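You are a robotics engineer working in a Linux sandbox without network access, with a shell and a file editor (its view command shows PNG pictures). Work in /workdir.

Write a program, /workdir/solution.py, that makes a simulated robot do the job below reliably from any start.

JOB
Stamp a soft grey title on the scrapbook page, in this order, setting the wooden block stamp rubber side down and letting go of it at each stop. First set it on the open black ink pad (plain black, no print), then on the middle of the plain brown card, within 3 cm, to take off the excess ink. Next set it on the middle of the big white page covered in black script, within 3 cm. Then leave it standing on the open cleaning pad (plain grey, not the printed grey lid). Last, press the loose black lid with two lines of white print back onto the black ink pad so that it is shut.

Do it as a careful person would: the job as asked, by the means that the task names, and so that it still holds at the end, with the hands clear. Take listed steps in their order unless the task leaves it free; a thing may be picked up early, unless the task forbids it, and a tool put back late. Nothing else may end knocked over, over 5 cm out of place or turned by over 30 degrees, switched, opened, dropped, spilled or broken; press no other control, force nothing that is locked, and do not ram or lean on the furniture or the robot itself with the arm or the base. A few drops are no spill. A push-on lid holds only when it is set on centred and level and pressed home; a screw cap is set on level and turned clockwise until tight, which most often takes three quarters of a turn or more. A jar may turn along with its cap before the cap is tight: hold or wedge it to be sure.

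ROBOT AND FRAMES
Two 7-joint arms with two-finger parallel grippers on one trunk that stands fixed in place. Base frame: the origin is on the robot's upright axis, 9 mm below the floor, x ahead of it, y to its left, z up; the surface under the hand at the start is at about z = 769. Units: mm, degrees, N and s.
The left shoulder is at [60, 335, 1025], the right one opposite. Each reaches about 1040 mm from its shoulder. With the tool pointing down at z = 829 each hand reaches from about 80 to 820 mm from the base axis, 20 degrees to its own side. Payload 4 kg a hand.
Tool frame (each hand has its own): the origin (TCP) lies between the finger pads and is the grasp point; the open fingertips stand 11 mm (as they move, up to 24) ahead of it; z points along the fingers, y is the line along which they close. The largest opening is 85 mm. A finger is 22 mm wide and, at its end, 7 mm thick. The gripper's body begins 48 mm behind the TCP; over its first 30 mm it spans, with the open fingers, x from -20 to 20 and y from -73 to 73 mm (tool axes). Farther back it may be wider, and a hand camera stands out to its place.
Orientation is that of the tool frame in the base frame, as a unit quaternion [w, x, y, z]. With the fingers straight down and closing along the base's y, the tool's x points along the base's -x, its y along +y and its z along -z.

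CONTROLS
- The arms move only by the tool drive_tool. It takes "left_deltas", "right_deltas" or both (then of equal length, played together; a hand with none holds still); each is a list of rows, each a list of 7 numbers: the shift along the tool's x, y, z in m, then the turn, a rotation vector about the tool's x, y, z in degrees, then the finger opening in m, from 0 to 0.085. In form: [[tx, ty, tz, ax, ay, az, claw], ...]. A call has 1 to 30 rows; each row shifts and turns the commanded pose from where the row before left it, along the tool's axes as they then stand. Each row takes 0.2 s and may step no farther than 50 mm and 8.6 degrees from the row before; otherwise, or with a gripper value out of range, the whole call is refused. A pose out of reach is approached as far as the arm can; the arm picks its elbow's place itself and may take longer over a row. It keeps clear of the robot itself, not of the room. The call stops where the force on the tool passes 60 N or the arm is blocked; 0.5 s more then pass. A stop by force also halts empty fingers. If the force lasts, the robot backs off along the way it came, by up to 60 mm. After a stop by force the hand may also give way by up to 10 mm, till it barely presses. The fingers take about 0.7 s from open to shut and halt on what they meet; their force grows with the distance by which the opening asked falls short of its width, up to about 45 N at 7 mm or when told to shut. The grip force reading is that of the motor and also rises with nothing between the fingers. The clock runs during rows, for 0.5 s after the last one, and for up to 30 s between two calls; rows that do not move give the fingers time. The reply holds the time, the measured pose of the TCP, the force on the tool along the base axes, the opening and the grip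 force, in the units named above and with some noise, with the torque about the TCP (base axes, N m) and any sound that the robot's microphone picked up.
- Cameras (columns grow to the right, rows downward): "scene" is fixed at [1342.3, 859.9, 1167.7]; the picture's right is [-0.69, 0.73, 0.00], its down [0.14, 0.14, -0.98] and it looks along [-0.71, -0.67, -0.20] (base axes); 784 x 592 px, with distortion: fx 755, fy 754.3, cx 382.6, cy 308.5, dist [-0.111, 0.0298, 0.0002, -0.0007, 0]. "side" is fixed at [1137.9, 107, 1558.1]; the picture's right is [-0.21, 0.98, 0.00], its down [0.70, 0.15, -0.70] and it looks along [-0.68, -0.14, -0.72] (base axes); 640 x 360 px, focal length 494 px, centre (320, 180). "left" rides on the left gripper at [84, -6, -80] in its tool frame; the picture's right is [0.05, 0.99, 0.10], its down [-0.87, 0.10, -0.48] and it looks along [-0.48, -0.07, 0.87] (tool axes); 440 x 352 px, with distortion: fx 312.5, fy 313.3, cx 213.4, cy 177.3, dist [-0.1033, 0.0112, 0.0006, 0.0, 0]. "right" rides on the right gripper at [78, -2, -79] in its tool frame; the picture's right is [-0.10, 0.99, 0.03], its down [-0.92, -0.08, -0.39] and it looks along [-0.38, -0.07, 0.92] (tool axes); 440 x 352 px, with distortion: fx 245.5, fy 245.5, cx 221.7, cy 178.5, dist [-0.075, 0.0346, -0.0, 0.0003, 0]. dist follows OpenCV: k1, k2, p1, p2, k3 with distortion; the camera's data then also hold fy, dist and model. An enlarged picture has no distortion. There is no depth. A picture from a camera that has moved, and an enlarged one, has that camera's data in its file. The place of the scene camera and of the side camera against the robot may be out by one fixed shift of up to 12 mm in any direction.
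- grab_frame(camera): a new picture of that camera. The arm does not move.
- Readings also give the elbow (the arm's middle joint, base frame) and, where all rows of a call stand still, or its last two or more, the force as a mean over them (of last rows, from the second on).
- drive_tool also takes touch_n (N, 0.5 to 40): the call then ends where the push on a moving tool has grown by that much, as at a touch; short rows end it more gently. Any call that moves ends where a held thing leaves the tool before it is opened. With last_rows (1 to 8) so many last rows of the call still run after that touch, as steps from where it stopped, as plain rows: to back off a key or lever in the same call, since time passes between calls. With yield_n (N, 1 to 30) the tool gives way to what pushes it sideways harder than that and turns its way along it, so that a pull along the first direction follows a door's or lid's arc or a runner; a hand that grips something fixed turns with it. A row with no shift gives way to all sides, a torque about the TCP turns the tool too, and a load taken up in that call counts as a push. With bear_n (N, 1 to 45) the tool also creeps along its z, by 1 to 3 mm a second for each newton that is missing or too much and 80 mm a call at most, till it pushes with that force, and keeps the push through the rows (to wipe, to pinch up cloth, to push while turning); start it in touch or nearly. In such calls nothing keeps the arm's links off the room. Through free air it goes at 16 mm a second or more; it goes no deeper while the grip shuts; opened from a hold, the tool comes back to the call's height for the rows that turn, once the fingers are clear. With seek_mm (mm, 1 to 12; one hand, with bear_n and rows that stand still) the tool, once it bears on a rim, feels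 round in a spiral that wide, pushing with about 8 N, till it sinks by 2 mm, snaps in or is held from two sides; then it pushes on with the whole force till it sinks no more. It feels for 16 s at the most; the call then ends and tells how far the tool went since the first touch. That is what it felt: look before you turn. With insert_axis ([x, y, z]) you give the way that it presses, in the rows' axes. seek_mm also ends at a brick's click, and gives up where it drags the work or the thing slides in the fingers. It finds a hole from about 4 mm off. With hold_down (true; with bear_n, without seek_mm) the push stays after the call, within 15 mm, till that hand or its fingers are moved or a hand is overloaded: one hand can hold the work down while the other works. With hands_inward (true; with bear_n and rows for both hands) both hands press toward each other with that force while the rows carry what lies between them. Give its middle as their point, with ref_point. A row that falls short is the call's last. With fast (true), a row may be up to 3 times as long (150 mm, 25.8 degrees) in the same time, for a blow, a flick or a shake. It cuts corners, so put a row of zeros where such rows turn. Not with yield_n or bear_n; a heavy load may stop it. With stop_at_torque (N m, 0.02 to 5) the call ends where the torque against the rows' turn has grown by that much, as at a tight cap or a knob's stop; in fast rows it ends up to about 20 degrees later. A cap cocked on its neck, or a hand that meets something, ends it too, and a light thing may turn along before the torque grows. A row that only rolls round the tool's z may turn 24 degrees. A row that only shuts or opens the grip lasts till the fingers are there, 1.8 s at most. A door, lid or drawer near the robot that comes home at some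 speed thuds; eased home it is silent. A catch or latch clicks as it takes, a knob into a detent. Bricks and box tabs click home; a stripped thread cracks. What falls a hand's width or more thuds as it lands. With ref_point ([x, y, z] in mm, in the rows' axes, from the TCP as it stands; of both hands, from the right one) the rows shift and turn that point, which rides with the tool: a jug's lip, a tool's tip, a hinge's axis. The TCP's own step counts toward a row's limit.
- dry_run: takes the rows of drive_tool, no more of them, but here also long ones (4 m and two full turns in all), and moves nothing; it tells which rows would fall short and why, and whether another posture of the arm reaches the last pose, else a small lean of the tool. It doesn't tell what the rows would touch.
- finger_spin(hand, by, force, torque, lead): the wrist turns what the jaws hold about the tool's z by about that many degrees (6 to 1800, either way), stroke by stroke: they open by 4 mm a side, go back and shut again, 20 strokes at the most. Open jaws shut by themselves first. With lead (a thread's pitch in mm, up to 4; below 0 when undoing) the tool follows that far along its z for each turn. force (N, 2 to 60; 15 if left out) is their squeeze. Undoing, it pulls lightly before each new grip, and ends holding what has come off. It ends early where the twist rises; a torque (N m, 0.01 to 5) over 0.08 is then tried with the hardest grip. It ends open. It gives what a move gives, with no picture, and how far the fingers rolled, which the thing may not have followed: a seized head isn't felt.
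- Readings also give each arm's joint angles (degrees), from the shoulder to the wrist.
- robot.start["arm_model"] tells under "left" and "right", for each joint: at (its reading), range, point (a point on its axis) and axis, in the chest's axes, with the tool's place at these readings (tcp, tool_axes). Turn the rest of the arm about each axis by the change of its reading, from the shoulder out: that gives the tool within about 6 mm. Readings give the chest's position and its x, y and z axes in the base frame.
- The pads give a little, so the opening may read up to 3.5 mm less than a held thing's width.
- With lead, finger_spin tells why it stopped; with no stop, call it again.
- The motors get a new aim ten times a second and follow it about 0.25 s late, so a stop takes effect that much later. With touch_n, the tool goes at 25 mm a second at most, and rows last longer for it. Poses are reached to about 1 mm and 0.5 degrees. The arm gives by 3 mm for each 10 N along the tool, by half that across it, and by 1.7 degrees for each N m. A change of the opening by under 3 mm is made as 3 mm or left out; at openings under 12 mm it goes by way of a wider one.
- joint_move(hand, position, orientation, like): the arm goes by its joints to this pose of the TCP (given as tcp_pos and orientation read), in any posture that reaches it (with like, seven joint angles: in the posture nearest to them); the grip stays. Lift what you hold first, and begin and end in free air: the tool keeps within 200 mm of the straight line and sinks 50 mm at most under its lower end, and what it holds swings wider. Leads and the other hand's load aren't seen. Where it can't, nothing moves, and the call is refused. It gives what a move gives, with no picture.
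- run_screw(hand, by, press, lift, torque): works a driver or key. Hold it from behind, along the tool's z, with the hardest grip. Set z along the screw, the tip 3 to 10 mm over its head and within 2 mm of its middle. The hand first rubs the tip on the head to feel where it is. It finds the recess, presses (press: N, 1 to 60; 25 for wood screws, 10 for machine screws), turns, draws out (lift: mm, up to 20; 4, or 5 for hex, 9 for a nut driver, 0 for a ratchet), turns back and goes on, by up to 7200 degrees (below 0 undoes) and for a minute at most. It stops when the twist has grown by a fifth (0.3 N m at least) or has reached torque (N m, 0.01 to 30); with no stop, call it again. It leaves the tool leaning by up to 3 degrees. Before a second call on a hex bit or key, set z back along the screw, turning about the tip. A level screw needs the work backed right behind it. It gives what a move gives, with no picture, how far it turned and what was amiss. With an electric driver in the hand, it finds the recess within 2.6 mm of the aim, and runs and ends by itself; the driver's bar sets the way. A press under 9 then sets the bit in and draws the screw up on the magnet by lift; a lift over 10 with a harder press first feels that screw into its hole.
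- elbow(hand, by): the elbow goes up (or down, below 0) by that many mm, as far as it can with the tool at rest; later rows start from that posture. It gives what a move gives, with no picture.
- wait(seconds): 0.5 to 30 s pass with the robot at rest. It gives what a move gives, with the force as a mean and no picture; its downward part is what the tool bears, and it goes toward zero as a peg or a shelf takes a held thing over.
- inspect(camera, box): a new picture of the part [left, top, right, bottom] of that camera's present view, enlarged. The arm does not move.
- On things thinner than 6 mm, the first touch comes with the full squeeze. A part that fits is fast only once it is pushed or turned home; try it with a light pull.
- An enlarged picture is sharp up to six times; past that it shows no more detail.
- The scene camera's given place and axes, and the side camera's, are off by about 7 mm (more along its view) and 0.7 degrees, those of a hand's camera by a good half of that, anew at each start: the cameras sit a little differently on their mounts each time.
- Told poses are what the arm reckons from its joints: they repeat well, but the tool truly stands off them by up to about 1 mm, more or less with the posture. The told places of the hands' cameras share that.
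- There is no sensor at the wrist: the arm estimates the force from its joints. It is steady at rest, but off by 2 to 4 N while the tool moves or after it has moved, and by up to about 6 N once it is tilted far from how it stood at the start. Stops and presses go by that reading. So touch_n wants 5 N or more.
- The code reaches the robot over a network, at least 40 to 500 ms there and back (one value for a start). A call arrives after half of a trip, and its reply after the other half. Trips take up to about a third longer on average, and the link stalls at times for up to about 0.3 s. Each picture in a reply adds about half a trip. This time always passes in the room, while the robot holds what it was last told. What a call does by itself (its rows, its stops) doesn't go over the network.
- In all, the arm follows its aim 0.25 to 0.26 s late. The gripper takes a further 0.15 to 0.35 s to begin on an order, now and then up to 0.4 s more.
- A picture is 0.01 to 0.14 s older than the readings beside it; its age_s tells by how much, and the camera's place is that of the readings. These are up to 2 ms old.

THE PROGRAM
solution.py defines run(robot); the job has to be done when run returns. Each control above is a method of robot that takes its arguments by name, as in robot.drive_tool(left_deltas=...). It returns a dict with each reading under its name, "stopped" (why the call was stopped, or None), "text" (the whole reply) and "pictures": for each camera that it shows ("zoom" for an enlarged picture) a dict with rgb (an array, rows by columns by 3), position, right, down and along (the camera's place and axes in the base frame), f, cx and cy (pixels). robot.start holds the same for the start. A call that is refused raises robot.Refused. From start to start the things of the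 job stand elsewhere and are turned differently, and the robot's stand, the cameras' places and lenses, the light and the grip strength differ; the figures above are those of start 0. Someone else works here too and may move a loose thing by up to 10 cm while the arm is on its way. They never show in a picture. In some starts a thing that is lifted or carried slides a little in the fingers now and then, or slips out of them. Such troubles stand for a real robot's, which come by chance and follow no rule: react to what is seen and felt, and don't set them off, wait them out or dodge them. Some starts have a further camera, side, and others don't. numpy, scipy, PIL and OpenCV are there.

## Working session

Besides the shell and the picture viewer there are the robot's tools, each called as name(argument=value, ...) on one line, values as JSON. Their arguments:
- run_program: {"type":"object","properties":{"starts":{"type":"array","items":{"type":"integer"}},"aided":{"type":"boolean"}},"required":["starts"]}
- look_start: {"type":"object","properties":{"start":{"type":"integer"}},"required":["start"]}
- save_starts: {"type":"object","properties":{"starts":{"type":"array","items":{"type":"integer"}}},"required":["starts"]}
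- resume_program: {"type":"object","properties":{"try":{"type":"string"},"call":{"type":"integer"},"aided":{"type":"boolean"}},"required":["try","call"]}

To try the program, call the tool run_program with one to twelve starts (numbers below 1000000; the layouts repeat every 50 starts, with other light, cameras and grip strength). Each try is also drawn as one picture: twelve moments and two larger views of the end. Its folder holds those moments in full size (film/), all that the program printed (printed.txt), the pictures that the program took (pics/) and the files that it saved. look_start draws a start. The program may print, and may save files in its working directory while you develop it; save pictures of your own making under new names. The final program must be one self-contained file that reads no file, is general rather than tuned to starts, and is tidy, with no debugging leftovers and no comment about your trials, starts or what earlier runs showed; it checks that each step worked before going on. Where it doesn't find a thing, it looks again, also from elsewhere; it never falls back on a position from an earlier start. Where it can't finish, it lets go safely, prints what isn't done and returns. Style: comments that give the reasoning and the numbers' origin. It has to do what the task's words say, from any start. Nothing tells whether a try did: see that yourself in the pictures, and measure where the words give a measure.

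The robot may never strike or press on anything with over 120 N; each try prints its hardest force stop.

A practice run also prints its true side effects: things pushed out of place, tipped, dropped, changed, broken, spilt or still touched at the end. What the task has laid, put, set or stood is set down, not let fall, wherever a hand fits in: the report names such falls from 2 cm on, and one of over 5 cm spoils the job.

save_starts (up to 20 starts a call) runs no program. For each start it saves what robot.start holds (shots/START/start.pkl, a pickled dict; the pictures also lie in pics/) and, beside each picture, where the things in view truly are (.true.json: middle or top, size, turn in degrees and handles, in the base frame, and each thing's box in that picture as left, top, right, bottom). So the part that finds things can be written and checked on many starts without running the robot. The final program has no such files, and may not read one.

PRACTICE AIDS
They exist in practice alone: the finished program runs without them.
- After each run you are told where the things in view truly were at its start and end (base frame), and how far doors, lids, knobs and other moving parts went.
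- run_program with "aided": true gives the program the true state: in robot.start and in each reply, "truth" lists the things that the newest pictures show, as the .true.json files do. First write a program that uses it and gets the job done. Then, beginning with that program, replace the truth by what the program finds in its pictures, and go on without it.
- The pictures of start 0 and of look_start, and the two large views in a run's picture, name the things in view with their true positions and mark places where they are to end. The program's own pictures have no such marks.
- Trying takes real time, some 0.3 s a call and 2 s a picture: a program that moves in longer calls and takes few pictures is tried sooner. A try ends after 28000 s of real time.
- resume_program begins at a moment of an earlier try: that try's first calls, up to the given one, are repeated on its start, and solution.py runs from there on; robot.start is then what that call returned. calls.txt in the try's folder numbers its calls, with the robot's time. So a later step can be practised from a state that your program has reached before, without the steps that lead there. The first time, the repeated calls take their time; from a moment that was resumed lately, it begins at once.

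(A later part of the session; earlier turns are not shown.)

```bash
cd /workdir && sed -n 980,1440p main.py
```

```text
        return costs.min(), yaws[costs.argmin()]

    def plan(self, thing, target):
        """Hand, grip and lean that do for both ends: the lean stays, to keep the thing level."""
        plans = []
        for hand, quarter, lean in product(self.hands, range(4), range(4, 63, 3)):
            cost = self.effort(hand, thing.top, wrap(thing.yaw + 90 * quarter), lean)
            if np.isfinite(cost):
                cost += self.way_to_set(hand, thing, target, quarter, lean)[0]
                # The stamp sits best by its long sides; the lid, crosswise, hides the least.
                cost += 1.5 * (quarter % 2 == (thing is self.stamp))
                cost += 8 * self.crowded(thing, quarter) + 2 * self.tried[hand, quarter]
                cost += ((lean - 20) / 18) ** 2 + apart(hand.tcp, thing.top) / 600
                plans.append(Plan(cost, hand, quarter, lean))
        plans = [plan for plan in plans if np.isfinite(plan.cost)]
        if not plans:
            raise GiveUp(f"no arm reaches both the {thing.name} and the {target.name}")
        return min(plans, key=lambda plan: plan.cost)

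    def plan_tipping(self, fallen):
        """A grip on the fallen stamp, and the place, heading and lean at which to let it go.

        The lean changes by a quarter turn at best; from 64 degrees on the stamp rocks the rest
        of the way. Where neither is in reach, it is first brought nearer as it lies.
        """
        # Not on the page, where it would print; and by the ink pad, since farther off the top
        # of something tall and white could pass for the table.
        bare = [place for place in self.map.bare if apart(place, self.pad.top) < 250
                and all(apart(place, thing.top) > 90 for thing in self.blocks[:-1])]
        options, start = [], fallen.top
        for hand in self.hands:
            near = [at for at in bare if hand.strain(at, heading(at - hand.shoulder), -16) < 9]
            near = sorted(near, key=lambda at: apart(at, start))[:8] or [start]
            for quarter, lean, tip, at in product((1, 3), range(-20, 61, 4), (0, 64, 72, 80), near):
                yaw, end = wrap(fallen.yaw + 90 * quarter), lean + tip * (quarter - 2)
                if not -20 <= end <= 60:  # past these, the camera or the wrist nears the table
                    continue
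                yaws = heading(at - hand.shoulder) + np.arange(-90, 91, 15)
                costs = (self.effort(hand, start, yaw, lean) + self.effort(hand, at, yaws, end)
                         + hand.strain((start + at) / 2, (yaw + yaws) / 2, (lean + end) / 2)
                         + (80 - tip) / 8 + 50 * (tip == 0) + apart(at, start) / 200)
                plan = Plan(costs.min(), hand, quarter, lean)
                if np.isfinite(plan.cost):
                    options.append((plan, at, yaws[costs.argmin()], end))
        if not options:
            raise GiveUp("the stamp fell over where no arm can stand it up")
        return min(options, key=lambda option: option[0].cost)

    # ------------------------------------------------------------ moving things

    def approach(self, thing, target):
        """Bring a hand over the thing and look; plan anew if it no longer lies as it did."""
        for _ in range(4):
            plan = self.plan(thing, target)
            hand, top, yaw = self.use(plan.hand), thing.top, thing.yaw
            axes = tool_axes(yaw + 90 * plan.quarter, plan.lean)
            hand.rise(CLOSE)
            hand.go(hand.viewpoint(top, CLOSE, axes), axes)
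            self.check(hand, thing)
            if apart(thing.top, top) < 20 and abs(wrap(thing.yaw - yaw)) < 8:
                return plan
        raise Retry(f"the {thing.name} doesn't stay in one place")

    def take(self, thing, plan):
        """Grip the thing where it lies. Gives its seat: its top and axes in the tool's frame."""
        hand, width = plan.hand, thing.size[1 - plan.quarter % 2]
        base = thing.axes if tilt(thing.axes) > LEVEL else turn(thing.yaw)
        axes = base @ tool_axes(90 * plan.quarter, plan.lean)
        # The lowest corner of the fingertips goes 6 mm over the stamp's foot, clear of the ink,
        # and 2 mm over the flat lid's; the part of the pads that grips is then at the middle.
        over, pads, lift = (2, [-5, 0, -3], 0.5) if thing is self.lid else (6, [0, 0, -9], 3)
        corner = axes @ [np.copysign(10, -plan.lean), 0, fingertip(width)]
        pads = axes @ (pads + UP * fingertip(width))
        normal = base[:, 2]
        tcp = thing.top - pads + normal * (over - thing.size[2] + (pads - corner) @ normal)
        hand.opening = min(width + 16, OPEN)
        hand.go(tcp + UP * (CLOSE - 40), axes)
        hand.reach(tcp + UP * (thing.size[2] + 8), axes)
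        if hand.lower(tcp[2], 3):
            if hand.tcp[2] > tcp[2] + thing.size[2] / 2:
                raise Retry(f"the fingers met something beside the {thing.name}")
            hand.go(hand.tcp + UP * 3)
        # The tips swing forward as they shut. Rising meanwhile keeps them from squeezing the
        # thing down, which would shove light paper out from under it.
        if hand.opening > width + 8:
            hand.open(width + 8)
        hand.opening = width - 8  # 7 mm short of the width gives the full grip
        seat = hand.axes.T @ (thing.top - hand.tcp), hand.axes.T @ thing.axes
        hand.drive(hand.rows(hand.tcp + UP * lift, axes, lift / 7.5, False), touch_n=30)
        hand.drive(hand.still(2))
        if abs(hand.width - width) > 4:
            raise Retry(f"the fingers missed the {thing.name}")
        hand.holds = hand.width
        return seat

    def seat_in_hand(self, hand, thing, seat):
        """The held thing's top and axes in the tool's frame, seen anew: it may have slid."""
        top, axes = hand.tcp + hand.axes @ seat[0], hand.axes @ seat[1]
        view = hand.look()
        _, top, axes = thing.face.search(view, top, axes, 30, range(-12, 13, 4))
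        view = hand.zoom(view, corners(top, axes, thing.size, 7))
        score, top, axes = thing.face.refine(view, top, axes)
        if score < 0.45:
            return seat
        if thing is self.lid:  # in the air it has no shadow beside it, so its edges show best
            top, axes = outline(view, top, axes, thing.size, 1, reach=2)
        return hand.axes.T @ (top - hand.tcp), hand.axes.T @ axes

    def detour(self, start, end):
        """A point to pass on the way, so that a thing which slipped would land on nothing that
        tips it, nor on the page's middle before its turn."""
        shun = [thing.top for thing in self.blocks + [self.page]
                if min(apart(thing.top, start), apart(thing.top, end)) > 90]
        aside = np.cross(UP, end - start) / max(apart(start, end), 1)

        def cost(offset):
            via = (start + end) / 2 + aside * offset
            path = np.r_[np.linspace(start, via, 15), np.linspace(via, end, 15)]
            return abs(offset) / 5 + sum(max(80 - apart(path, point).min(), 0) for point in shun)

        offset = min(range(-100, 101, 20), key=cost)
        return [(start + end) / 2 + aside * offset] if offset else []

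    def carry(self, thing, target, plan, seat):
        """Carry the thing up to the target and see that anew. Gives the heading to set it by."""
        hand = plan.hand
        # Its foot passes over the pads' 12 mm even if it slides down by half the stamp's height,
        # yet has a short way to fall. The lid goes over the stamp on its pad too, if that is near.
        way = np.linspace(thing.top, target.top, 20)
        foot = 45 if thing is self.lid and apart(way, self.stamp.top).min() < 150 else 27
        height = foot + thing.size[2] - (hand.axes @ seat[0])[2]
        hand.rise(height)
        for _ in range(4):  # if it has been moved, follow it until it stays in one place
            cost, yaw = self.way_to_set(hand, thing, target, plan.quarter, plan.lean)
            if not np.isfinite(cost):
                break
            axes, old_top, old_yaw = tool_axes(yaw, plan.lean), target.top, target.yaw
            tcp = self.lookout(hand, thing, target, seat, axes, height)
            for via in self.detour(hand.tcp, tcp):
                hand.go(via, tool_axes((yaw + tool_yaw(hand.axes)) / 2, plan.lean), step=20)
            hand.go(tcp, axes, step=20)
            thing.top, thing.axes = hand.tcp + hand.axes @ seat[0], hand.axes @ seat[1]
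            # Searching this low could knock something over, so that is left to the empty hand.
            # By the third try that has found the target twice, and only this view is poor.
            if not self.see(hand, target, cover=thing) and sum(self.tried.values()) < 3:
                break
            twist = wrap(target.yaw - old_yaw, 180)
            if apart(target.top, old_top) < 12 and abs(twist) < 6:
                return yaw + twist
        raise Retry(f"the {target.name} isn't where it was")

    @staticmethod
    def lookout(hand, thing, target, seat, axes, height):
        """The TCP from which the camera sees the target just past the held thing."""
        ahead = turn(tool_yaw(axes))[:, 0]
        eye = axes @ hand.eye
        held = corners(axes @ seat[0], axes @ seat[1], thing.size) - eye
        hidden = (eye + held * (target.size[2] - height - eye[2]) / held[:, 2:]) @ ahead
        depth = min(np.ptp(corners(target.top, target.axes, target.size) @ ahead) / 2, 50)
        return np.r_[(target.top - ahead * (hidden.max() + depth + 8))[:2], hand.table + height]

    @staticmethod
    def holding_at(seat, top, axes):
        """The tool's pose that brings the held thing to this one."""
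        tool = axes @ seat[1].T
        return top - tool @ seat[0], tool

    def hover(self, hand, thing, seat, top, level):
        """Bring the held thing level just over a pose. Gives its seat, as seen there."""
        for gap in (12, 5):
            seat = self.seat_in_hand(hand, thing, seat)
            tcp, axes = self.holding_at(seat, top + UP * gap, level)
            hand.rise(tcp[2] - hand.table)
            hand.reach(tcp, axes)
        return seat

    def set_stamp(self, hand, target, seat, level):
        stamp, top = self.stamp, target.top + UP * self.stamp.size[2]
        tcp, _ = self.holding_at(self.hover(hand, stamp, seat, top, level), top, level)
        stamp.top, stamp.axes = top, level
        # Let go just over it, by the errors of camera and arm together: pressed down in the
        # grip, the stamp would bear on one edge and shove the paper out from under it.
        if hand.lower(tcp[2] + 2.5):
            hand.go(hand.tcp + UP * 2)

    def set_lid(self, hand, pad, seat, level):
        """The lid has less play on the pad than the arm's 1 mm, so hook one corner over the rim,
        draw it against the pad, which lines up with it, and only then lower the rest."""
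        lid, top, hand.heard = self.lid, pad.top + UP * self.lid.size[2], ""
        sides = np.sign((hand.shoulder - top) @ level) * [1, 1, 0]
        corner = level @ sides
        seat = self.hover(hand, lid, seat, top + corner * 3, level)
        lid.top, lid.axes = top, level
        # Set off by 3 mm it can't sink in, so a touch gives the height of the rim. That is 5 mm
        # down, but the arm gives and lags by up to twice that before it feels anything.
        if not hand.lower(hand.tcp[2] - 18, 1):
            raise Retry("the ink pad wasn't under the lid")
        rim = top[2] = (hand.tcp + hand.axes @ seat[0])[2]
        # That corner dips by 5 mm, while the two next to it stay 1.5 mm over the rim. Levelling
        # swings its wall off the pad, so it draws on by 3 mm meanwhile, which keeps it hooked.
        dipped = level @ rotation(np.degrees(np.cross(UP, 5 * sides / lid.size)))
        for out, over, axes in ((3, 2, dipped), (-1, 1.5, dipped), (-4, -3, level)):
            pose = self.holding_at(seat, top + corner * out + UP * over, axes)
            hand.drive(hand.rows(*pose, 1, False), touch_n=2 * TOUCH)
        hand.lower(hand.tcp[2] - 5, 0.7)
        top[2] = (hand.tcp + hand.axes @ seat[0])[2]
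        if top[2] > rim - 2:  # centred, it sinks by about 4 mm before it has to be pressed
            raise Retry("it didn't sink over the rim")

    @staticmethod
    def let_go(hand):
        hand.holds = None
        hand.open(hand.width + 16)
        hand.rise(CLOSE)

    @staticmethod
    def point_at(hand, thing, gap):
        """Bring the shut fingertips that near over the thing's middle, ready to press it."""
        top, yaw = thing.top, heading(thing.top - hand.shoulder)
        leans = np.arange(4, 63, 2)  # the more upright, the less the arm's give drags it sideways
        axes = tool_axes(yaw, leans[np.argmin(hand.strain(top + UP * 25, yaw, leans) + leans / 8)])
        tcp = top - axes @ [-9, 0, fingertip(0)]  # leaning, the tips touch with their rear corner
        hand.opening = 0
        hand.go(np.r_[tcp[:2], hand.table + CLOSE], axes)
        hand.reach(tcp + UP * gap, axes)

    def stand_up(self, hand, near):
        """If the stamp lies fallen near that place, turn it toward its rubber. True if it did."""
        glimpse = spot_fallen(hand, self.stamp, near)
        if not glimpse:
            return False
        hand.aim(glimpse.top, CLOSE)  # only from straight above does it show which face is up
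        fallen = spot_fallen(hand, self.stamp, glimpse.top)
        if not fallen or apart(fallen.top, glimpse.top) > 40:
            return False
        self.stamp.top, self.stamp.axes = fallen.top, fallen.axes
        plan, place, yaw, lean = self.plan_tipping(fallen)
        hand, axes = self.use(plan.hand), tool_axes(yaw, lean)
        seat = self.take(fallen, plan)
        box = corners(axes @ seat[0], axes @ seat[1], fallen.size)
        tcp = np.r_[(place - box.mean(0))[:2], hand.table + 1.5 - box[:, 2].min()]
        hand.go(hand.tcp + UP * 22)
        hand.reach(tcp + UP * 22, axes)
        self.stamp.top = np.r_[place[:2], hand.table + self.stamp.size[2]]
        hand.lower(tcp[2], 2)
        self.let_go(hand)
        return True

    def move(self, thing, target):
        """Take the thing, set it on the target, let go and look at it there."""
        plan = self.approach(thing, target)
        hand = plan.hand
        self.tried[hand, plan.quarter] += 1
        seat = self.take(thing, plan)
        source = hand.tcp - UP, hand.axes, thing.top, thing.axes
        try:
            level = turn(self.carry(thing, target, plan, seat) - 90 * plan.quarter)
            (self.set_stamp if thing is self.stamp else self.set_lid)(hand, target, seat, level)
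        except Retry:
            if hand.holds:  # put it back, to search with an empty hand
                tcp, axes, thing.top, thing.axes = source
                hand.rise(tcp[2] - hand.table + 25)
                hand.go(np.r_[tcp[:2], hand.tcp[2]], axes, step=20)
                hand.lower(tcp[2], 3)
                self.let_go(hand)
            raise
        self.let_go(hand)
        self.check(hand, thing)
        return hand

    def free_hands(self):
        """Set down what is still held, open the fingers and lift them clear."""
        for hand in self.hands:
            if hand.holds:
                hand.holds = None
                hand.lower(hand.table, 2)
            if hand.tcp[2] < hand.table + CLOSE - 10:
                self.let_go(hand)
            hand.opening = OPEN

    def recover(self, thing, target=None):
        """After a failed try, free the hands and find the thing and its target anew."""
        here = min((hand.tcp for hand in self.hands), key=lambda tcp: tcp[2])
        self.free_hands()
        if not target:
            return
        # What slipped lies some way back from where the hand stopped.
        before, way = thing.top, apart(thing.top, here)
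        self.search(thing, *(before + (here - before) * [1, 1, 0] * (1 - back / way)
                             for back in (50, 150) if back < way))
        shift, was_on_pad = thing.top - before, target.size[2] and apart(before, target.top) < 15
        if was_on_pad and apart(thing.top, before) > 15 and abs(shift[2]) < 3:
            target.top = target.top + shift * [1, 1, 0]  # as high as before: its pad went along
        elif apart(thing.top, target.top) > 70:  # else the thing hides it
            self.search(target)

    def persist(self, attempt, *things):
        """Try a step until its check passes."""
        self.tried.clear()
        trouble = None
        for _ in range(TRIES):
            try:
                if trouble:
                    self.recover(*things)
                return attempt(*things)
            except Retry as retry:
                trouble = str(retry)
            print(f"Trouble with the {things[0].name}: {trouble}. Looking again.")
        raise GiveUp(trouble)

    # ------------------------------------------------------------ the steps

    def stands_on(self, hand, target):
        """Whether the stamp, just seen, is upright on the target's middle."""
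        stamp = self.stamp
        rests = tilt(stamp.axes) < 10 and abs(stamp.top[2] - stamp.size[2] - target.top[2]) < 5
        # On a pad its height shows that the pad is under it; paper has to be seen.
        if not target.size[2] and not self.see(hand, target, cover=stamp):
            hand.aim(target.top, WIDE)
            if not self.see(hand, target, cover=stamp):
                self.search(target)
        # 12 mm keeps the rubber on the felt; 20 mm is safely within the 3 cm asked for.
        return rests and apart(stamp.top, target.top) < (12 if target.size[2] else 20)

    def try_stamp(self, stamp, target):
        hand = self.move(stamp, target)
        if not self.stands_on(hand, target):
            raise Retry("it doesn't stand on the middle")
        if target is not self.cleaner and not self.press_stamp(self.use(hand), target):
            self.check(hand, stamp)  # a press that wasn't felt counts if the stamp is still there
            if not self.stands_on(hand, target):
                raise Retry("it wasn't under the fingers")

    def press_stamp(self, hand, target):
        """Its own weight is too little to pass ink on, so press it once, and lift off in the
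        same call. True if the stamp was felt."""
        def rows(*steps):
            return [np.r_[hand.axes.T @ UP * step / 1000, 0, 0, 0, 0].tolist() for step in steps]

        self.point_at(hand, self.stamp, 3)
        if target is self.card:
            # Only a dab, or the card takes too much ink; the arm gives these 6 mm at about 20 N.
            felt = hand.drive(rows(*[-0.5] * 6, -6, 14, 8))
        else:
            felt = hand.drive(rows(*[-0.38] * 28, 8, 8), touch_n=TOUCH, last_rows=2)  # 2 mm/s
        hand.rise(CLOSE)
        return bool(felt)

    def ink_on_page(self, page):
        """How much darker than the paper the page's middle is, on a grid of a third of a mm."""
        hand, size = self.nearest_hand(page.top), (90, 90, 0)
        hand.aim(page.top, WIDE)
        if not self.see(hand, page):
            self.search(page)
            raise Retry("it isn't where it was")
        view = hand.zoom(hand.look(), corners(page.top, page.axes, size))
        grey = view.sample(view.grey, grid(page.top, page.axes, size, 1 / 3))[0]
        return cv2.morphologyEx(blur(grey, 1), cv2.MORPH_BLACKHAT, np.ones((15, 15)))

    def title_shows(self):
        """Whether the page's middle has strokes that it didn't have at first."""
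        ink, middle = self.persist(self.ink_on_page, self.page), len(self.blank) // 2
        before = window(self.blank, middle, middle, 90)
        _, shift, ink = max(((*best_match(image, before), image)
                             for image in (turned(ink, yaw) for yaw in np.arange(-5, 5, 0.25))),
                            key=lambda fit: fit[0])
        after = cv2.getRectSubPix(ink, before.shape, tuple(shift[:2] + middle))
        new = after - cv2.dilate(before, np.ones((5, 5)))
        return (new > 0.04).sum() / 9 > 6  # square mm over the grain; the title has about 100

    def check_title(self):
        """If nothing was printed, do the round once more."""
        if self.title_shows():
            return
        print("The title doesn't show. Stamping it again.")
        for target in self.stops:
            self.persist(self.try_stamp, self.stamp, target)
        if not self.title_shows():
            print("Not done: the title doesn't show, though the stamp was pressed on the page.")

    def try_keep(self, stamp, target):
        """At the end the stamp must still stand where it was left."""
        hand = self.nearest_hand(stamp.top)
        hand.aim(stamp.top, CLOSE)
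        self.check(hand, stamp)
        if not self.stands_on(hand, target):
            self.try_stamp(stamp, target)

    def lid_gap(self, hand):
        """How far the lid, just seen, is from its shut height: 5 mm of overlap with the pad."""
        if tilt(self.lid.axes) > 2.2 or apart(self.lid.top, self.pad.top) > 15:
            return np.inf
        return abs(self.lid.top[2] - hand.table - (self.pad.size[2] + self.lid.size[2] - 5))

    def press_lid(self, hand):
        """Press the lid's middle until it snaps."""
        self.point_at(hand, self.lid, 8)
        if not hand.lower(hand.tcp[2] - 20, 1):
            raise Retry("it wasn't under the fingers")
        middle = hand.tcp[:2]
        # The arm gives, so the force grows with each 4 mm asked; a push fit takes 45 N at most.
        for _ in range(14):
            pressing = hand.rows(np.r_[middle, hand.tcp[2] - 4], hand.axes, 1, False)
            if hand.drive(pressing) or hand.force[2] > (12 if "snap" in hand.heard else 50):
                break
        hand.rise(CLOSE)

    def try_lid(self, lid, pad):
        hand = self.nearest_hand(lid.top)
        if self.lid_gap(hand) > 3.2:  # half way from sunk over the rim to lying on it
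            hand = self.move(lid, pad)
            if self.lid_gap(hand) > 3.2:
                raise Retry("it doesn't sit on the pad")
        pad.top = np.r_[lid.top[:2], pad.top[2]]
        self.press_lid(hand)
        self.check(hand, lid)
        # Unpressed it stands 1.3 mm higher, which is near the camera's limit; the snap is surer.
        if self.lid_gap(hand) > (2.5 if "snap" in hand.heard else 0.6):
            raise Retry("it didn't go home")

    def run(self):
        def stop_on(target):
            return (f"setting the stamp on the {target.name}",
                    lambda: self.persist(self.try_stamp, self.stamp, target))

        steps = [("finding the things", self.get_ready),
                 *map(stop_on, self.stops),
                 ("checking the title", self.check_title),
                 ("shutting the ink pad", lambda: self.persist(self.try_lid, self.lid, self.pad)),
                 ("checking that the stamp still stands on the cleaning pad",
                  lambda: self.persist(self.try_keep, self.stamp, self.cleaner))]
        troubles = (GiveUp, Retry, self.robot.Refused)
        for done, (name, step) in enumerate(steps):
            try:
                step()
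            except troubles as trouble:
                print(f"Stopped: {trouble}. Not done: {'; '.join(s[0] for s in steps[done:])}.")
                break
            print(f"Done: {name}.")
        for tidy in (self.free_hands, *(hand.rest for hand in self.hands)):
            try:
                tidy()
            except troubles as trouble:
                print(f"A hand may not be clear: {trouble}.")


def run(robot):
    Job(robot).run()
```

```bash
cd /workdir && cat runs/038_start86/printed.txt; ls runs/038_start86; cat pv.py; cat probe.py; cat v34.py; sed -n 130,260p runs/038_start86/calls.txt | cut -c1-130
```

```text
Done: finding the things.
Done: setting the stamp on the ink pad.
Done: setting the stamp on the brown card.
Done: setting the stamp on the page.
Done: setting the stamp on the cleaning pad.
Done: checking the title.
Trouble with the black lid: it didn't go home. Looking again.
Trouble with the black lid: the ink pad isn't where it was. Looking again.
Trouble with the black lid: it didn't sink over the rim. Looking again.
Trouble with the black lid: it didn't go home. Looking again.
Trouble with the black lid: it didn't go home. Looking again.
Trouble with the black lid: it didn't go home. Looking again.
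Trouble with the black lid: it didn't go home. Looking again.
Trouble with the black lid: it didn't go home. Looking again.
Trouble with the black lid: it didn't go home. Looking again.
Trouble with the black lid: it didn't go home. Looking again.
Stopped: it didn't go home. Not done: shutting the ink pad; checking that the stamp still stands on the cleaning pad.
calls.txt
film
film.png
pics
printed.txt
solution.py
import sys,glob,cv2,numpy as np
run,a,b=sys.argv[1],int(sys.argv[2]),int(sys.argv[3]); w=int(sys.argv[4]) if len(sys.argv)>4 else 300
F=[f for f in sorted(glob.glob(f'runs/{run}/pics/*.png')) if a<=int(f.split('/')[-1][:3])<=b]
ims=[]
for f in F:
    im=cv2.resize(cv2.imread(f),(w,w*4//5),interpolation=cv2.INTER_AREA); cv2.putText(im,f.split('/')[-1][:-4],(3,16),0,0.55,(0,255,255),2); ims.append(im)
n=1800//w
while len(ims)%n: ims.append(ims[0]*0)
cv2.imwrite(sys.argv[5] if len(sys.argv)>5 else 'o.png',np.vstack([np.hstack(ims[i:i+n]) for i in range(0,len(ims),n)])); print(len(F))
import numpy as np
from scipy.spatial.transform import Rotation
def run(robot):
    s=robot.start; T={}
    for r in [s]+[robot.grab_frame(camera=c) for c in ('scene','left','right')]:
        t=r.get('truth'); t=t['things'] if isinstance(t,dict) else t
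        for x in t or []: T[x['name']]=x
    for n in ('black ink pad lid','black ink pad'): print(n,{k:T[n].get(k) for k in('centre','yaw','tilt')} if n in T else None)
    r=robot.wait(seconds=0.5)
    for h in('left','right'):
        if r[h+'_width']<80: print(h,r[h+'_tcp_pos'],Rotation.from_quat(np.roll(r[h+'_orientation'],-1)).as_matrix()[:,2].round(2),r[h+'_width'],r[h+'_grasp_force'])
import json,glob,cv2,numpy as np,sys
# pad start, card, page, cleaner, pad end ; table z
T={35:[(601,19),(505,-480),(580,-264),(939,-295),(604,20),759],
36:[(798,-73),(918,444),(836,230),(456,74),(798,-74),763],
37:[(665,45),(507,-427),(600,-218),(962,-124),(667,44),766],
38:[(650,-104),(504,-566),(595,-356),(683,-426),(653,-102),763],
39:[(553,75),(644,-382),(688,-157),(660,-47),(555,69),755],
40:[(630,4),(593,-423),(646,-200),(727,-48),(631,5),762],
41:[(585,27),(548,-443),(612,-223),(733,-250),(587,28),753],
42:[(602,-118),(466,-523),(561,-314),(744,-296),(604,-117),753],
43:[(804,-24),(865,428),(791,211),(385,270),(807,-23),767],
44:[(571,-58),(441,-562),(512,-344),(902,-176),(573,-56),769]}
def proj(c,P):
    A=np.array([c['right'],c['down'],c['along']]).T; r=(P-c['position'])@A
    return np.stack([c['cx']+c['f']*r[...,0]/r[...,2],c['cy']+c['f']*r[...,1]/r[...,2]],-1)
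def sheet(run,T,starts):
  rows=[]
  for s in starts:
    Z=[(f,json.load(open(f))) for f in sorted(glob.glob(f'runs/{run}_start{s}/pics/*_zoom.json'))]
    z=T[s][5]; row=[]
    def near(P,lo=0,hi=999,zr=(170,260)):
        out=[]
        for i,(f,c) in enumerate(Z):
            d=np.linalg.norm(P-c['position'])
            if lo<=i<hi and np.linalg.norm(proj(c,P)-(220,176))*d/c['f']<30 and zr[0]<c['position'][2]-z<zr[1]: out.append(i)
        return out
    P=[np.array([*T[s][k],z+h],float) for k,h in enumerate((38,26,26,38,15))]
    card=near(P[1]); ids=[near(P[0],0,card[0])[-1],card[-1],near(P[2])[-1],near(P[3])[-1],near(P[4])[-1]]
        f,c=Z[i]; im=cv2.imread(f.replace('.json','.png'))
        a=np.linspace(0,6.3,60); ring=P[k]+30*np.c_[np.cos(a),np.sin(a),0*a]
        if k in(1,2): cv2.polylines(im,[proj(c,ring).astype(np.int32)],True,(0,255,0),2)
        cv2.drawMarker(im,tuple(map(int,proj(c,P[k]))),(0,0,255),cv2.MARKER_CROSS,24,2)
        cv2.putText(im,f"{s} {['pad','card','page','cleaner','lid'][k]} #{f.split('/')[-1][:3]}",(4,24),0,0.8,(0,255,255),2)
        row.append(cv2.resize(im,(275,220),interpolation=cv2.INTER_AREA))
    i=near(P[2]-[0,0,26],card[-1],999,(290,400))[-1]; im=cv2.imread(Z[i][0].replace('.json','.png'))
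    row.append(im[66:286,82:357]); rows.append(np.hstack(row))
  return np.vstack(rows)
if __name__=='__main__':
  cv2.imwrite('o.png',sheet('034',T,range(35,40))); cv2.imwrite('o2.png',sheet('034',T,range(40,45)))
130 216.8 s inspect
131 217.2 s grab_frame
132 217.3 s inspect
133 219.6 s drive_tool
134 219.7 s grab_frame
135 219.8 s inspect
136 221.1 s drive_tool
137 222.2 s drive_tool
138 224.0 s drive_tool
139 226.3 s drive_tool
140 227.7 s drive_tool
141 227.7 s grab_frame
142 228.6 s inspect
143 228.8 s grab_frame
144 229.0 s inspect
145 230.9 s drive_tool
146 233.1 s drive_tool
147 234.2 s drive_tool
148 236.6 s drive_tool
149 238.5 s drive_tool
150 239.9 s drive_tool
151 239.9 s grab_frame
152 240.8 s inspect
153 241.0 s grab_frame
154 241.2 s inspect
155 242.9 s drive_tool
156 244.1 s drive_tool
157 244.1 s grab_frame
158 245.1 s inspect
159 246.8 s drive_tool
160 248.7 s drive_tool
161 251.7 s drive_tool
162 253.2 s drive_tool
163 255.4 s drive_tool
164 256.3 s drive_tool
165 257.7 s drive_tool
166 261.6 s drive_tool
167 261.7 s grab_frame
168 261.8 s grab_frame
169 261.9 s inspect
170 264.2 s drive_tool
171 265.3 s drive_tool
172 265.4 s grab_frame
173 265.5 s inspect
174 266.8 s drive_tool
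175 267.9 s drive_tool
176 269.5 s drive_tool
177 271.9 s drive_tool
178 273.2 s drive_tool
179 273.3 s grab_frame
180 274.3 s inspect
181 274.5 s grab_frame
182 277.1 s drive_tool
183 279.3 s drive_tool
184 285.8 s drive_tool
185 287.7 s drive_tool
186 289.9 s drive_tool
187 291.9 s drive_tool
188 291.9 s grab_frame
189 292.8 s inspect
190 294.3 s drive_tool
191 296.0 s drive_tool
192 299.0 s drive_tool
193 300.6 s drive_tool
194 303.2 s drive_tool
195 304.2 s drive_tool
196 305.6 s drive_tool
197 310.5 s drive_tool
198 310.6 s grab_frame
199 310.7 s inspect
200 311.0 s grab_frame
201 311.1 s inspect
202 313.0 s drive_tool
203 313.1 s grab_frame
204 313.2 s inspect
205 314.5 s drive_tool
206 315.6 s drive_tool
207 317.2 s drive_tool
208 319.3 s drive_tool
209 320.7 s drive_tool
210 320.8 s grab_frame
211 321.8 s inspect
212 324.3 s drive_tool
213 328.0 s drive_tool
214 328.1 s grab_frame
215 328.2 s grab_frame
216 328.3 s inspect
217 332.4 s drive_tool
218 337.2 s drive_tool
219 338.3 s drive_tool
220 338.4 s grab_frame
221 339.8 s inspect
222 341.6 s drive_tool
223 343.8 s drive_tool
224 345.5 s drive_tool
225 347.1 s drive_tool
226 349.6 s drive_tool
227 350.6 s drive_tool
228 351.9 s drive_tool
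229 356.3 s drive_tool
230 356.4 s grab_frame
231 356.5 s inspect
232 356.9 s grab_frame
233 356.9 s inspect
234 359.8 s drive_tool
235 359.8 s grab_frame
236 359.9 s inspect
237 361.7 s drive_tool
238 364.7 s drive_tool
239 365.9 s drive_tool
240 367.8 s drive_tool
241 370.0 s drive_tool
242 372.5 s drive_tool
243 374.1 s drive_tool
244 376.4 s drive_tool
245 377.8 s drive_tool
246 377.8 s grab_frame
247 379.2 s inspect
248 381.6 s drive_tool
249 383.8 s drive_tool
250 387.2 s drive_tool
251 388.8 s drive_tool
252 390.3 s drive_tool
253 391.9 s drive_tool
254 393.4 s drive_tool
255 395.0 s drive_tool
256 396.5 s drive_tool
257 398.7 s drive_tool
258 400.0 s drive_tool
259 401.4 s drive_tool
260 401.4 s grab_frame
```

```bash
cd /workdir && sed -n 237,462p runs/038_start86/calls.txt | awk '{printf "%s:%s ", $1, substr($4,1,1)}'; echo; ls runs/038_start86/pics/*.png | wc -l; ls runs/038_start86/pics/*.png | xargs -n1 basename | tail -75 | tr '\n' ' '
```

```text
237:d 238:d 239:d 240:d 241:d 242:d 243:d 244:d 245:d 246:g 247:i 248:d 249:d 250:d 251:d 252:d 253:d 254:d 255:d 256:d 257:d 258:d 259:d 260:g 261:i 262:d 263:d 264:g 265:i 266:d 267:d 268:g 269:i 270:d 271:d 272:d 273:d 274:d 275:d 276:d 277:d 278:g 279:i 280:d 281:g 282:d 283:d 284:d 285:d 286:d 287:d 288:g 289:i 290:d 291:d 292:d 293:g 294:i 295:d 296:d 297:d 298:d 299:d 300:d 301:d 302:d 303:g 304:g 305:i 306:d 307:g 308:i 309:d 310:d 311:d 312:d 313:d 314:d 315:d 316:d 317:d 318:d 319:d 320:d 321:d 322:d 323:g 324:i 325:d 326:d 327:d 328:d 329:d 330:d 331:d 332:d 333:d 334:d 335:d 336:d 337:d 338:d 339:g 340:i 341:d 342:d 343:g 344:i 345:d 346:d 347:d 348:d 349:d 350:d 351:d 352:d 353:d 354:d 355:d 356:d 357:d 358:d 359:g 360:i 361:d 362:d 363:g 364:i 365:d 366:d 367:d 368:d 369:d 370:d 371:d 372:d 373:d 374:d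 375:d 376:d 377:d 378:d 379:g 380:i 381:d 382:d 383:g 384:i 385:d 386:d 387:d 388:d 389:d 390:d 391:d 392:d 393:d 394:d 395:d 396:d 397:d 398:d 399:g 400:i 401:d 402:d 403:g 404:i 405:d 406:d 407:d 408:d 409:d 410:d 411:d 412:d 413:d 414:d 415:d 416:d 417:d 418:d 419:g 420:i 421:d 422:d 423:g 424:i 425:d 426:d 427:d 428:d 429:d 430:d 431:d 432:d 433:d 434:d 435:d 436:d 437:d 438:d 439:g 440:i 441:d 442:d 443:g 444:i 445:d 446:d 447:d 448:d 449:d 450:d 451:d 452:d 453:d 454:d 455:d 456:d 457:d 458:d 459:g 460:i 461:d 462:d 
149
198_zoom.png 202_left.png 203_zoom.png 209_left.png 210_zoom.png 211_left.png 219_left.png 220_zoom.png 230_left.png 231_zoom.png 232_left.png 233_zoom.png 235_left.png 236_zoom.png 243_left.png 244_zoom.png 247_left.png 248_left.png 249_zoom.png 254_right.png 255_zoom.png 265_right.png 266_zoom.png 267_right.png 268_zoom.png 270_right.png 271_zoom.png 282_right.png 283_zoom.png 297_right.png 298_zoom.png 301_right.png 302_zoom.png 305_right.png 306_zoom.png 316_right.png 317_zoom.png 319_right.png 327_right.png 328_zoom.png 332_left.png 333_zoom.png 343_left.png 344_left.png 345_zoom.png 347_left.png 348_zoom.png 364_left.png 365_zoom.png 381_left.png 382_zoom.png 385_left.png 386_zoom.png 402_left.png 403_zoom.png 406_left.png 407_zoom.png 423_left.png 424_zoom.png 427_left.png 428_zoom.png 444_left.png 445_zoom.png 448_left.png 449_zoom.png 465_left.png 466_zoom.png 469_left.png 470_zoom.png 486_left.png 487_zoom.png 490_left.png 491_zoom.png 507_left.png 508_zoom.png 
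```

View /workdir/runs/038_start86/film.png

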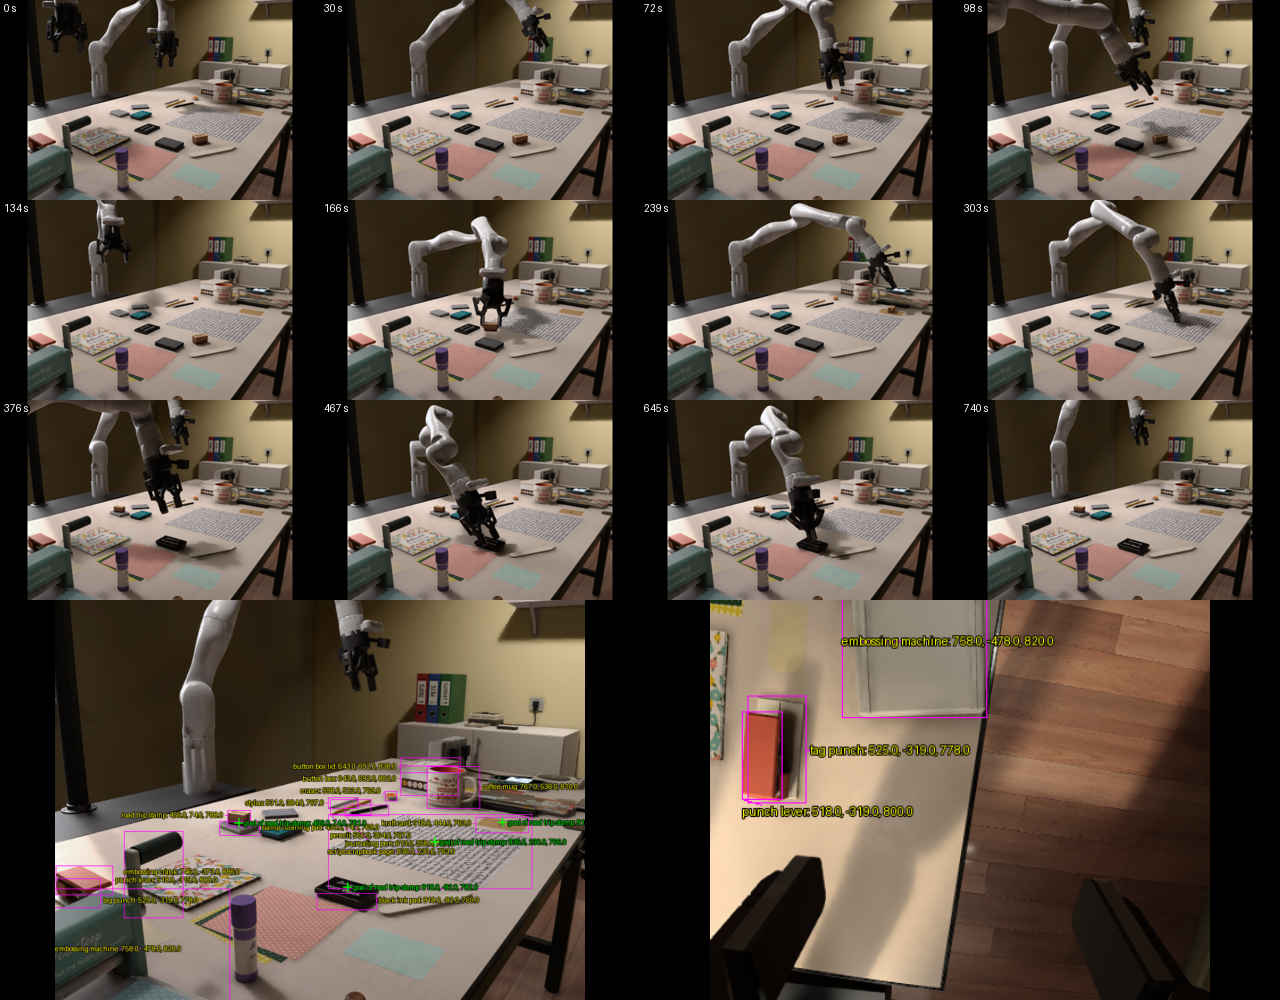

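```bash
cd /workdir && python3 pv.py 038_start86 254 403 300 o.png; cp probe.py solution.py
```

```text
36
```

View /workdir/o.png

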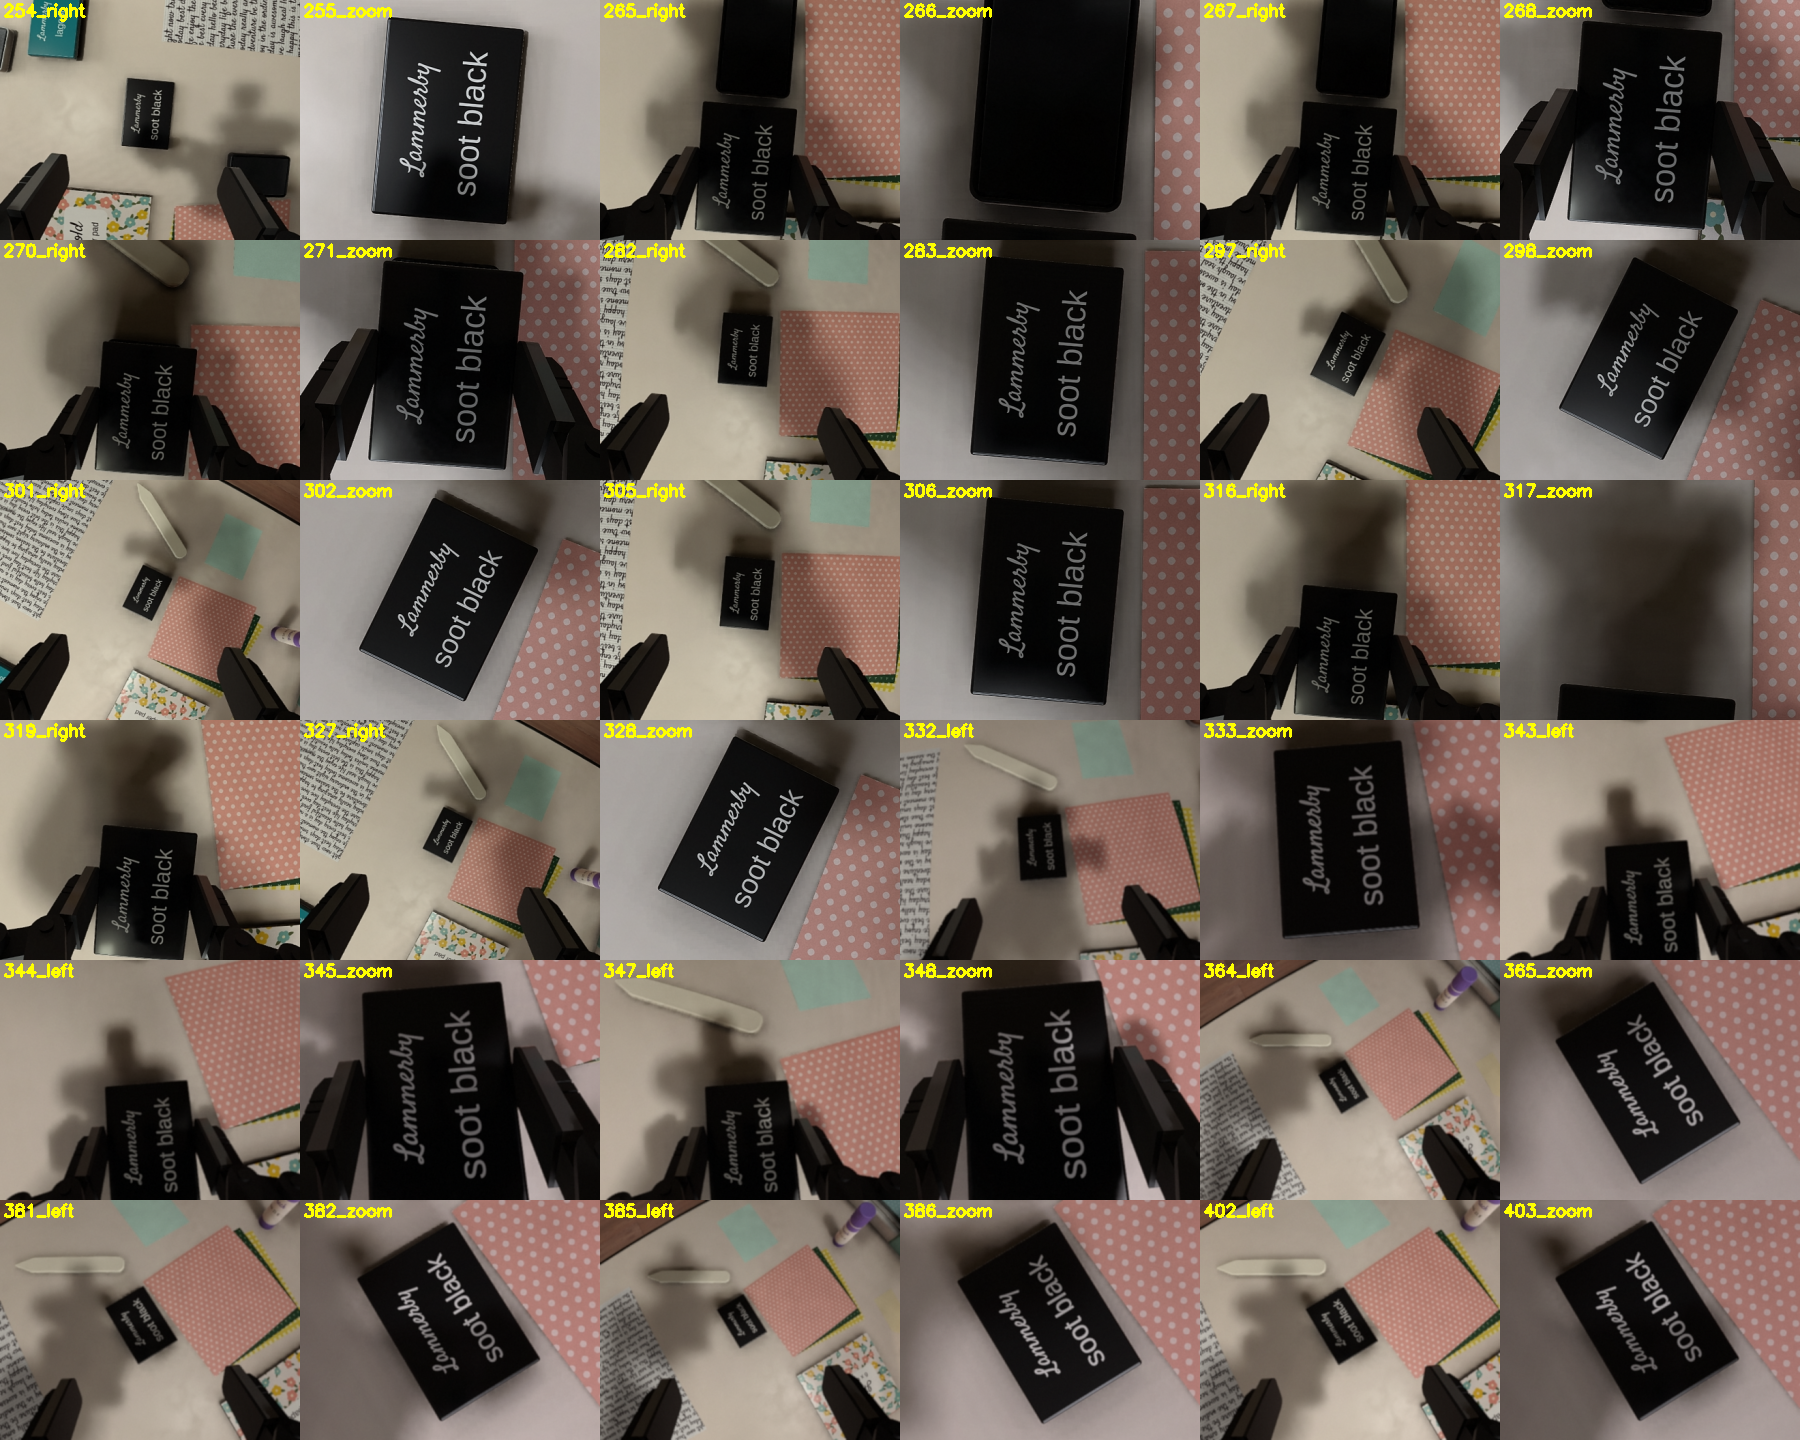

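resume_program(try="038_start86", call=261, aided=true)

```text
start 86: the program ran to its end; ended at 404 s after 4 calls; force stops 0; side effects: none; picture: runs/039_start86/film.png
truly, at the start (base frame, mm): road trip stamp middle [865.0, 3.0, 776.0], turned -123.0 degrees; black ink pad middle [798.0, -73.0, 769.0], turned -2.0 degrees; kraft card middle [918.0, 444.0, 763.0], its own corners [[969.0, 406.0, 763.0], [969.0, 482.0, 763.0], [868.0, 483.0, 763.0], [867.0, 406.0, 763.0]], 100% lying open; script scrapbook page middle [836.0, 230.0, 763.0], its own corners [[981.0, 70.0, 763.0], [996.0, 374.0, 763.0], [692.0, 390.0, 763.0], [676.0, 86.0, 763.0]], 100% lying open; stamp cleaning pad middle [456.0, 74.0, 769.0], turned 171.0 degrees; pencil middle [566.0, 364.0, 767.0], turned 86.0 degrees; journaling pen middle [613.0, 358.0, 767.0], turned 72.0 degrees; stamp cleaning pad lid middle [459.0, 211.0, 767.0], turned 48.0 degrees; stylus middle [531.0, 384.0, 767.0], turned 86.0 degrees; teal ink pad lid middle [553.0, 100.0, 775.0], turned 87.0 degrees; teal ink pad middle [553.0, 100.0, 769.0], turned 87.0 degrees; punch lever middle [518.0, -319.0, 800.0], turned to -0.0 degrees (shut 0.0, open 12.0); paper pad's cover middle [588.0, -173.0, 769.0], turned to -0.0 degrees (shut 0.0, open 180.0); teal dotted pad sheet middle [588.0, -173.0, 767.0], its own corners [[659.0, -253.0, 767.0], [667.0, -101.0, 767.0], [517.0, -92.0, 768.0], [508.0, -245.0, 768.0]], 100% lying open; paper pad middle [586.0, -173.0, 766.0], turned 87.0 degrees; blue check pad sheet middle [588.0, -173.0, 767.0], its own corners [[659.0, -253.0, 767.0], [667.0, -101.0, 767.0], [517.0, -92.0, 767.0], [508.0, -245.0, 767.0]], 100% lying open
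truly, at the end (base frame, mm): road trip stamp middle [456.0, 74.0, 788.0], turned -169.0 degrees; black ink pad middle [801.0, -69.0, 769.0], turned -2.0 degrees; kraft card middle [918.0, 444.0, 763.0], its own corners [[969.0, 406.0, 763.0], [969.0, 482.0, 763.0], [867.0, 482.0, 763.0], [867.0, 406.0, 763.0]], 100% lying open; script scrapbook page middle [836.0, 230.0, 763.0], its own corners [[981.0, 70.0, 763.0], [996.0, 374.0, 763.0], [692.0, 390.0, 763.0], [676.0, 86.0, 763.0]], 100% lying open; stamp cleaning pad middle [456.0, 74.0, 769.0], turned 171.0 degrees; black ink pad lid middle [801.0, -69.0, 775.0], turned -2.0 degrees; pink dotted paper middle [779.0, -188.0, 764.0], its own corners [[858.0, -260.0, 764.0], [851.0, -108.0, 764.0], [699.0, -115.0, 764.0], [706.0, -268.0, 764.0]], 100% lying open; green sprig paper middle [772.0, -195.0, 764.0], its own corners [[845.0, -275.0, 764.0], [851.0, -122.0, 764.0], [699.0, -116.0, 764.0], [693.0, -269.0, 764.0]], 100% lying open; yellow check paper middle [766.0, -203.0, 763.0], its own corners [[832.0, -288.0, 763.0], [851.0, -137.0, 763.0], [700.0, -118.0, 763.0], [680.0, -269.0, 763.0]], 100% lying open; paper burnisher middle [929.0, -37.0, 766.0], turned -125.0 degrees; mint card middle [942.0, -178.0, 763.0], its own corners [[993.0, -217.0, 763.0], [993.0, -140.0, 763.0], [892.0, -140.0, 763.0], [891.0, -216.0, 763.0]], 100% lying open; paper pad's cover middle [588.0, -173.0, 769.0], turned to -0.0 degrees (shut 0.0, open 180.0); teal dotted pad sheet middle [588.0, -173.0, 767.0], its own corners [[659.0, -253.0, 767.0], [667.0, -101.0, 767.0], [517.0, -92.0, 768.0], [508.0, -245.0, 768.0]], 100% lying open; blue check pad sheet middle [588.0, -173.0, 767.0], its own corners [[659.0, -253.0, 767.0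], [667.0, -101.0, 767.0], [517.0, -92.0, 767.0], [508.0, -245.0, 767.0]], 100% lying open; yellow leaf pad sheet middle [588.0, -173.0, 766.0], its own corners [[659.0, -253.0, 766.0], [667.0, -101.0, 766.0], [517.0, -92.0, 767.0], [508.0, -245.0, 767.0]], 100% lying open; brown sprig pad sheet middle [588.0, -173.0, 766.0], its own corners [[659.0, -253.0, 766.0], [667.0, -101.0, 766.0], [517.0, -92.0, 766.0], [508.0, -245.0, 766.0]], 100% lying open
truly, parts that move: punch lever turns from 0 (shut) to 12 (open) degrees: -0 at the start, -0 to -0 on the way, -0 at the end; paper pad's cover turns from 0 (shut) to 180 (open) degrees: -0 at the start, -0 to -0 on the way, -0 at the end; embossing crank turns from 0 (shut) to 1440 (open) degrees: 0 at the start, 0 to 0 on the way, 0 at the end; embossing folder's lid turns from 0 (shut) to 110 (open) degrees: -0 at the start, -0 to -0 on the way, -0 at the end; embossing folder slides from 0 (shut) to 200 (open) mm: 0 at the start, 0 to 0 on the way, 0 at the end; album cover turns from 0 (shut) to 180 (open) degrees: -0 at the start, -0 to -0 on the way, -0 at the end
black ink pad lid {'centre': [801.0, -69.0, 775.0], 'yaw': -2.0, 'tilt': 0}
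black ink pad {'centre': [801.0, -69.0, 769.0], 'yaw': -2.0, 'tilt': 0}
```

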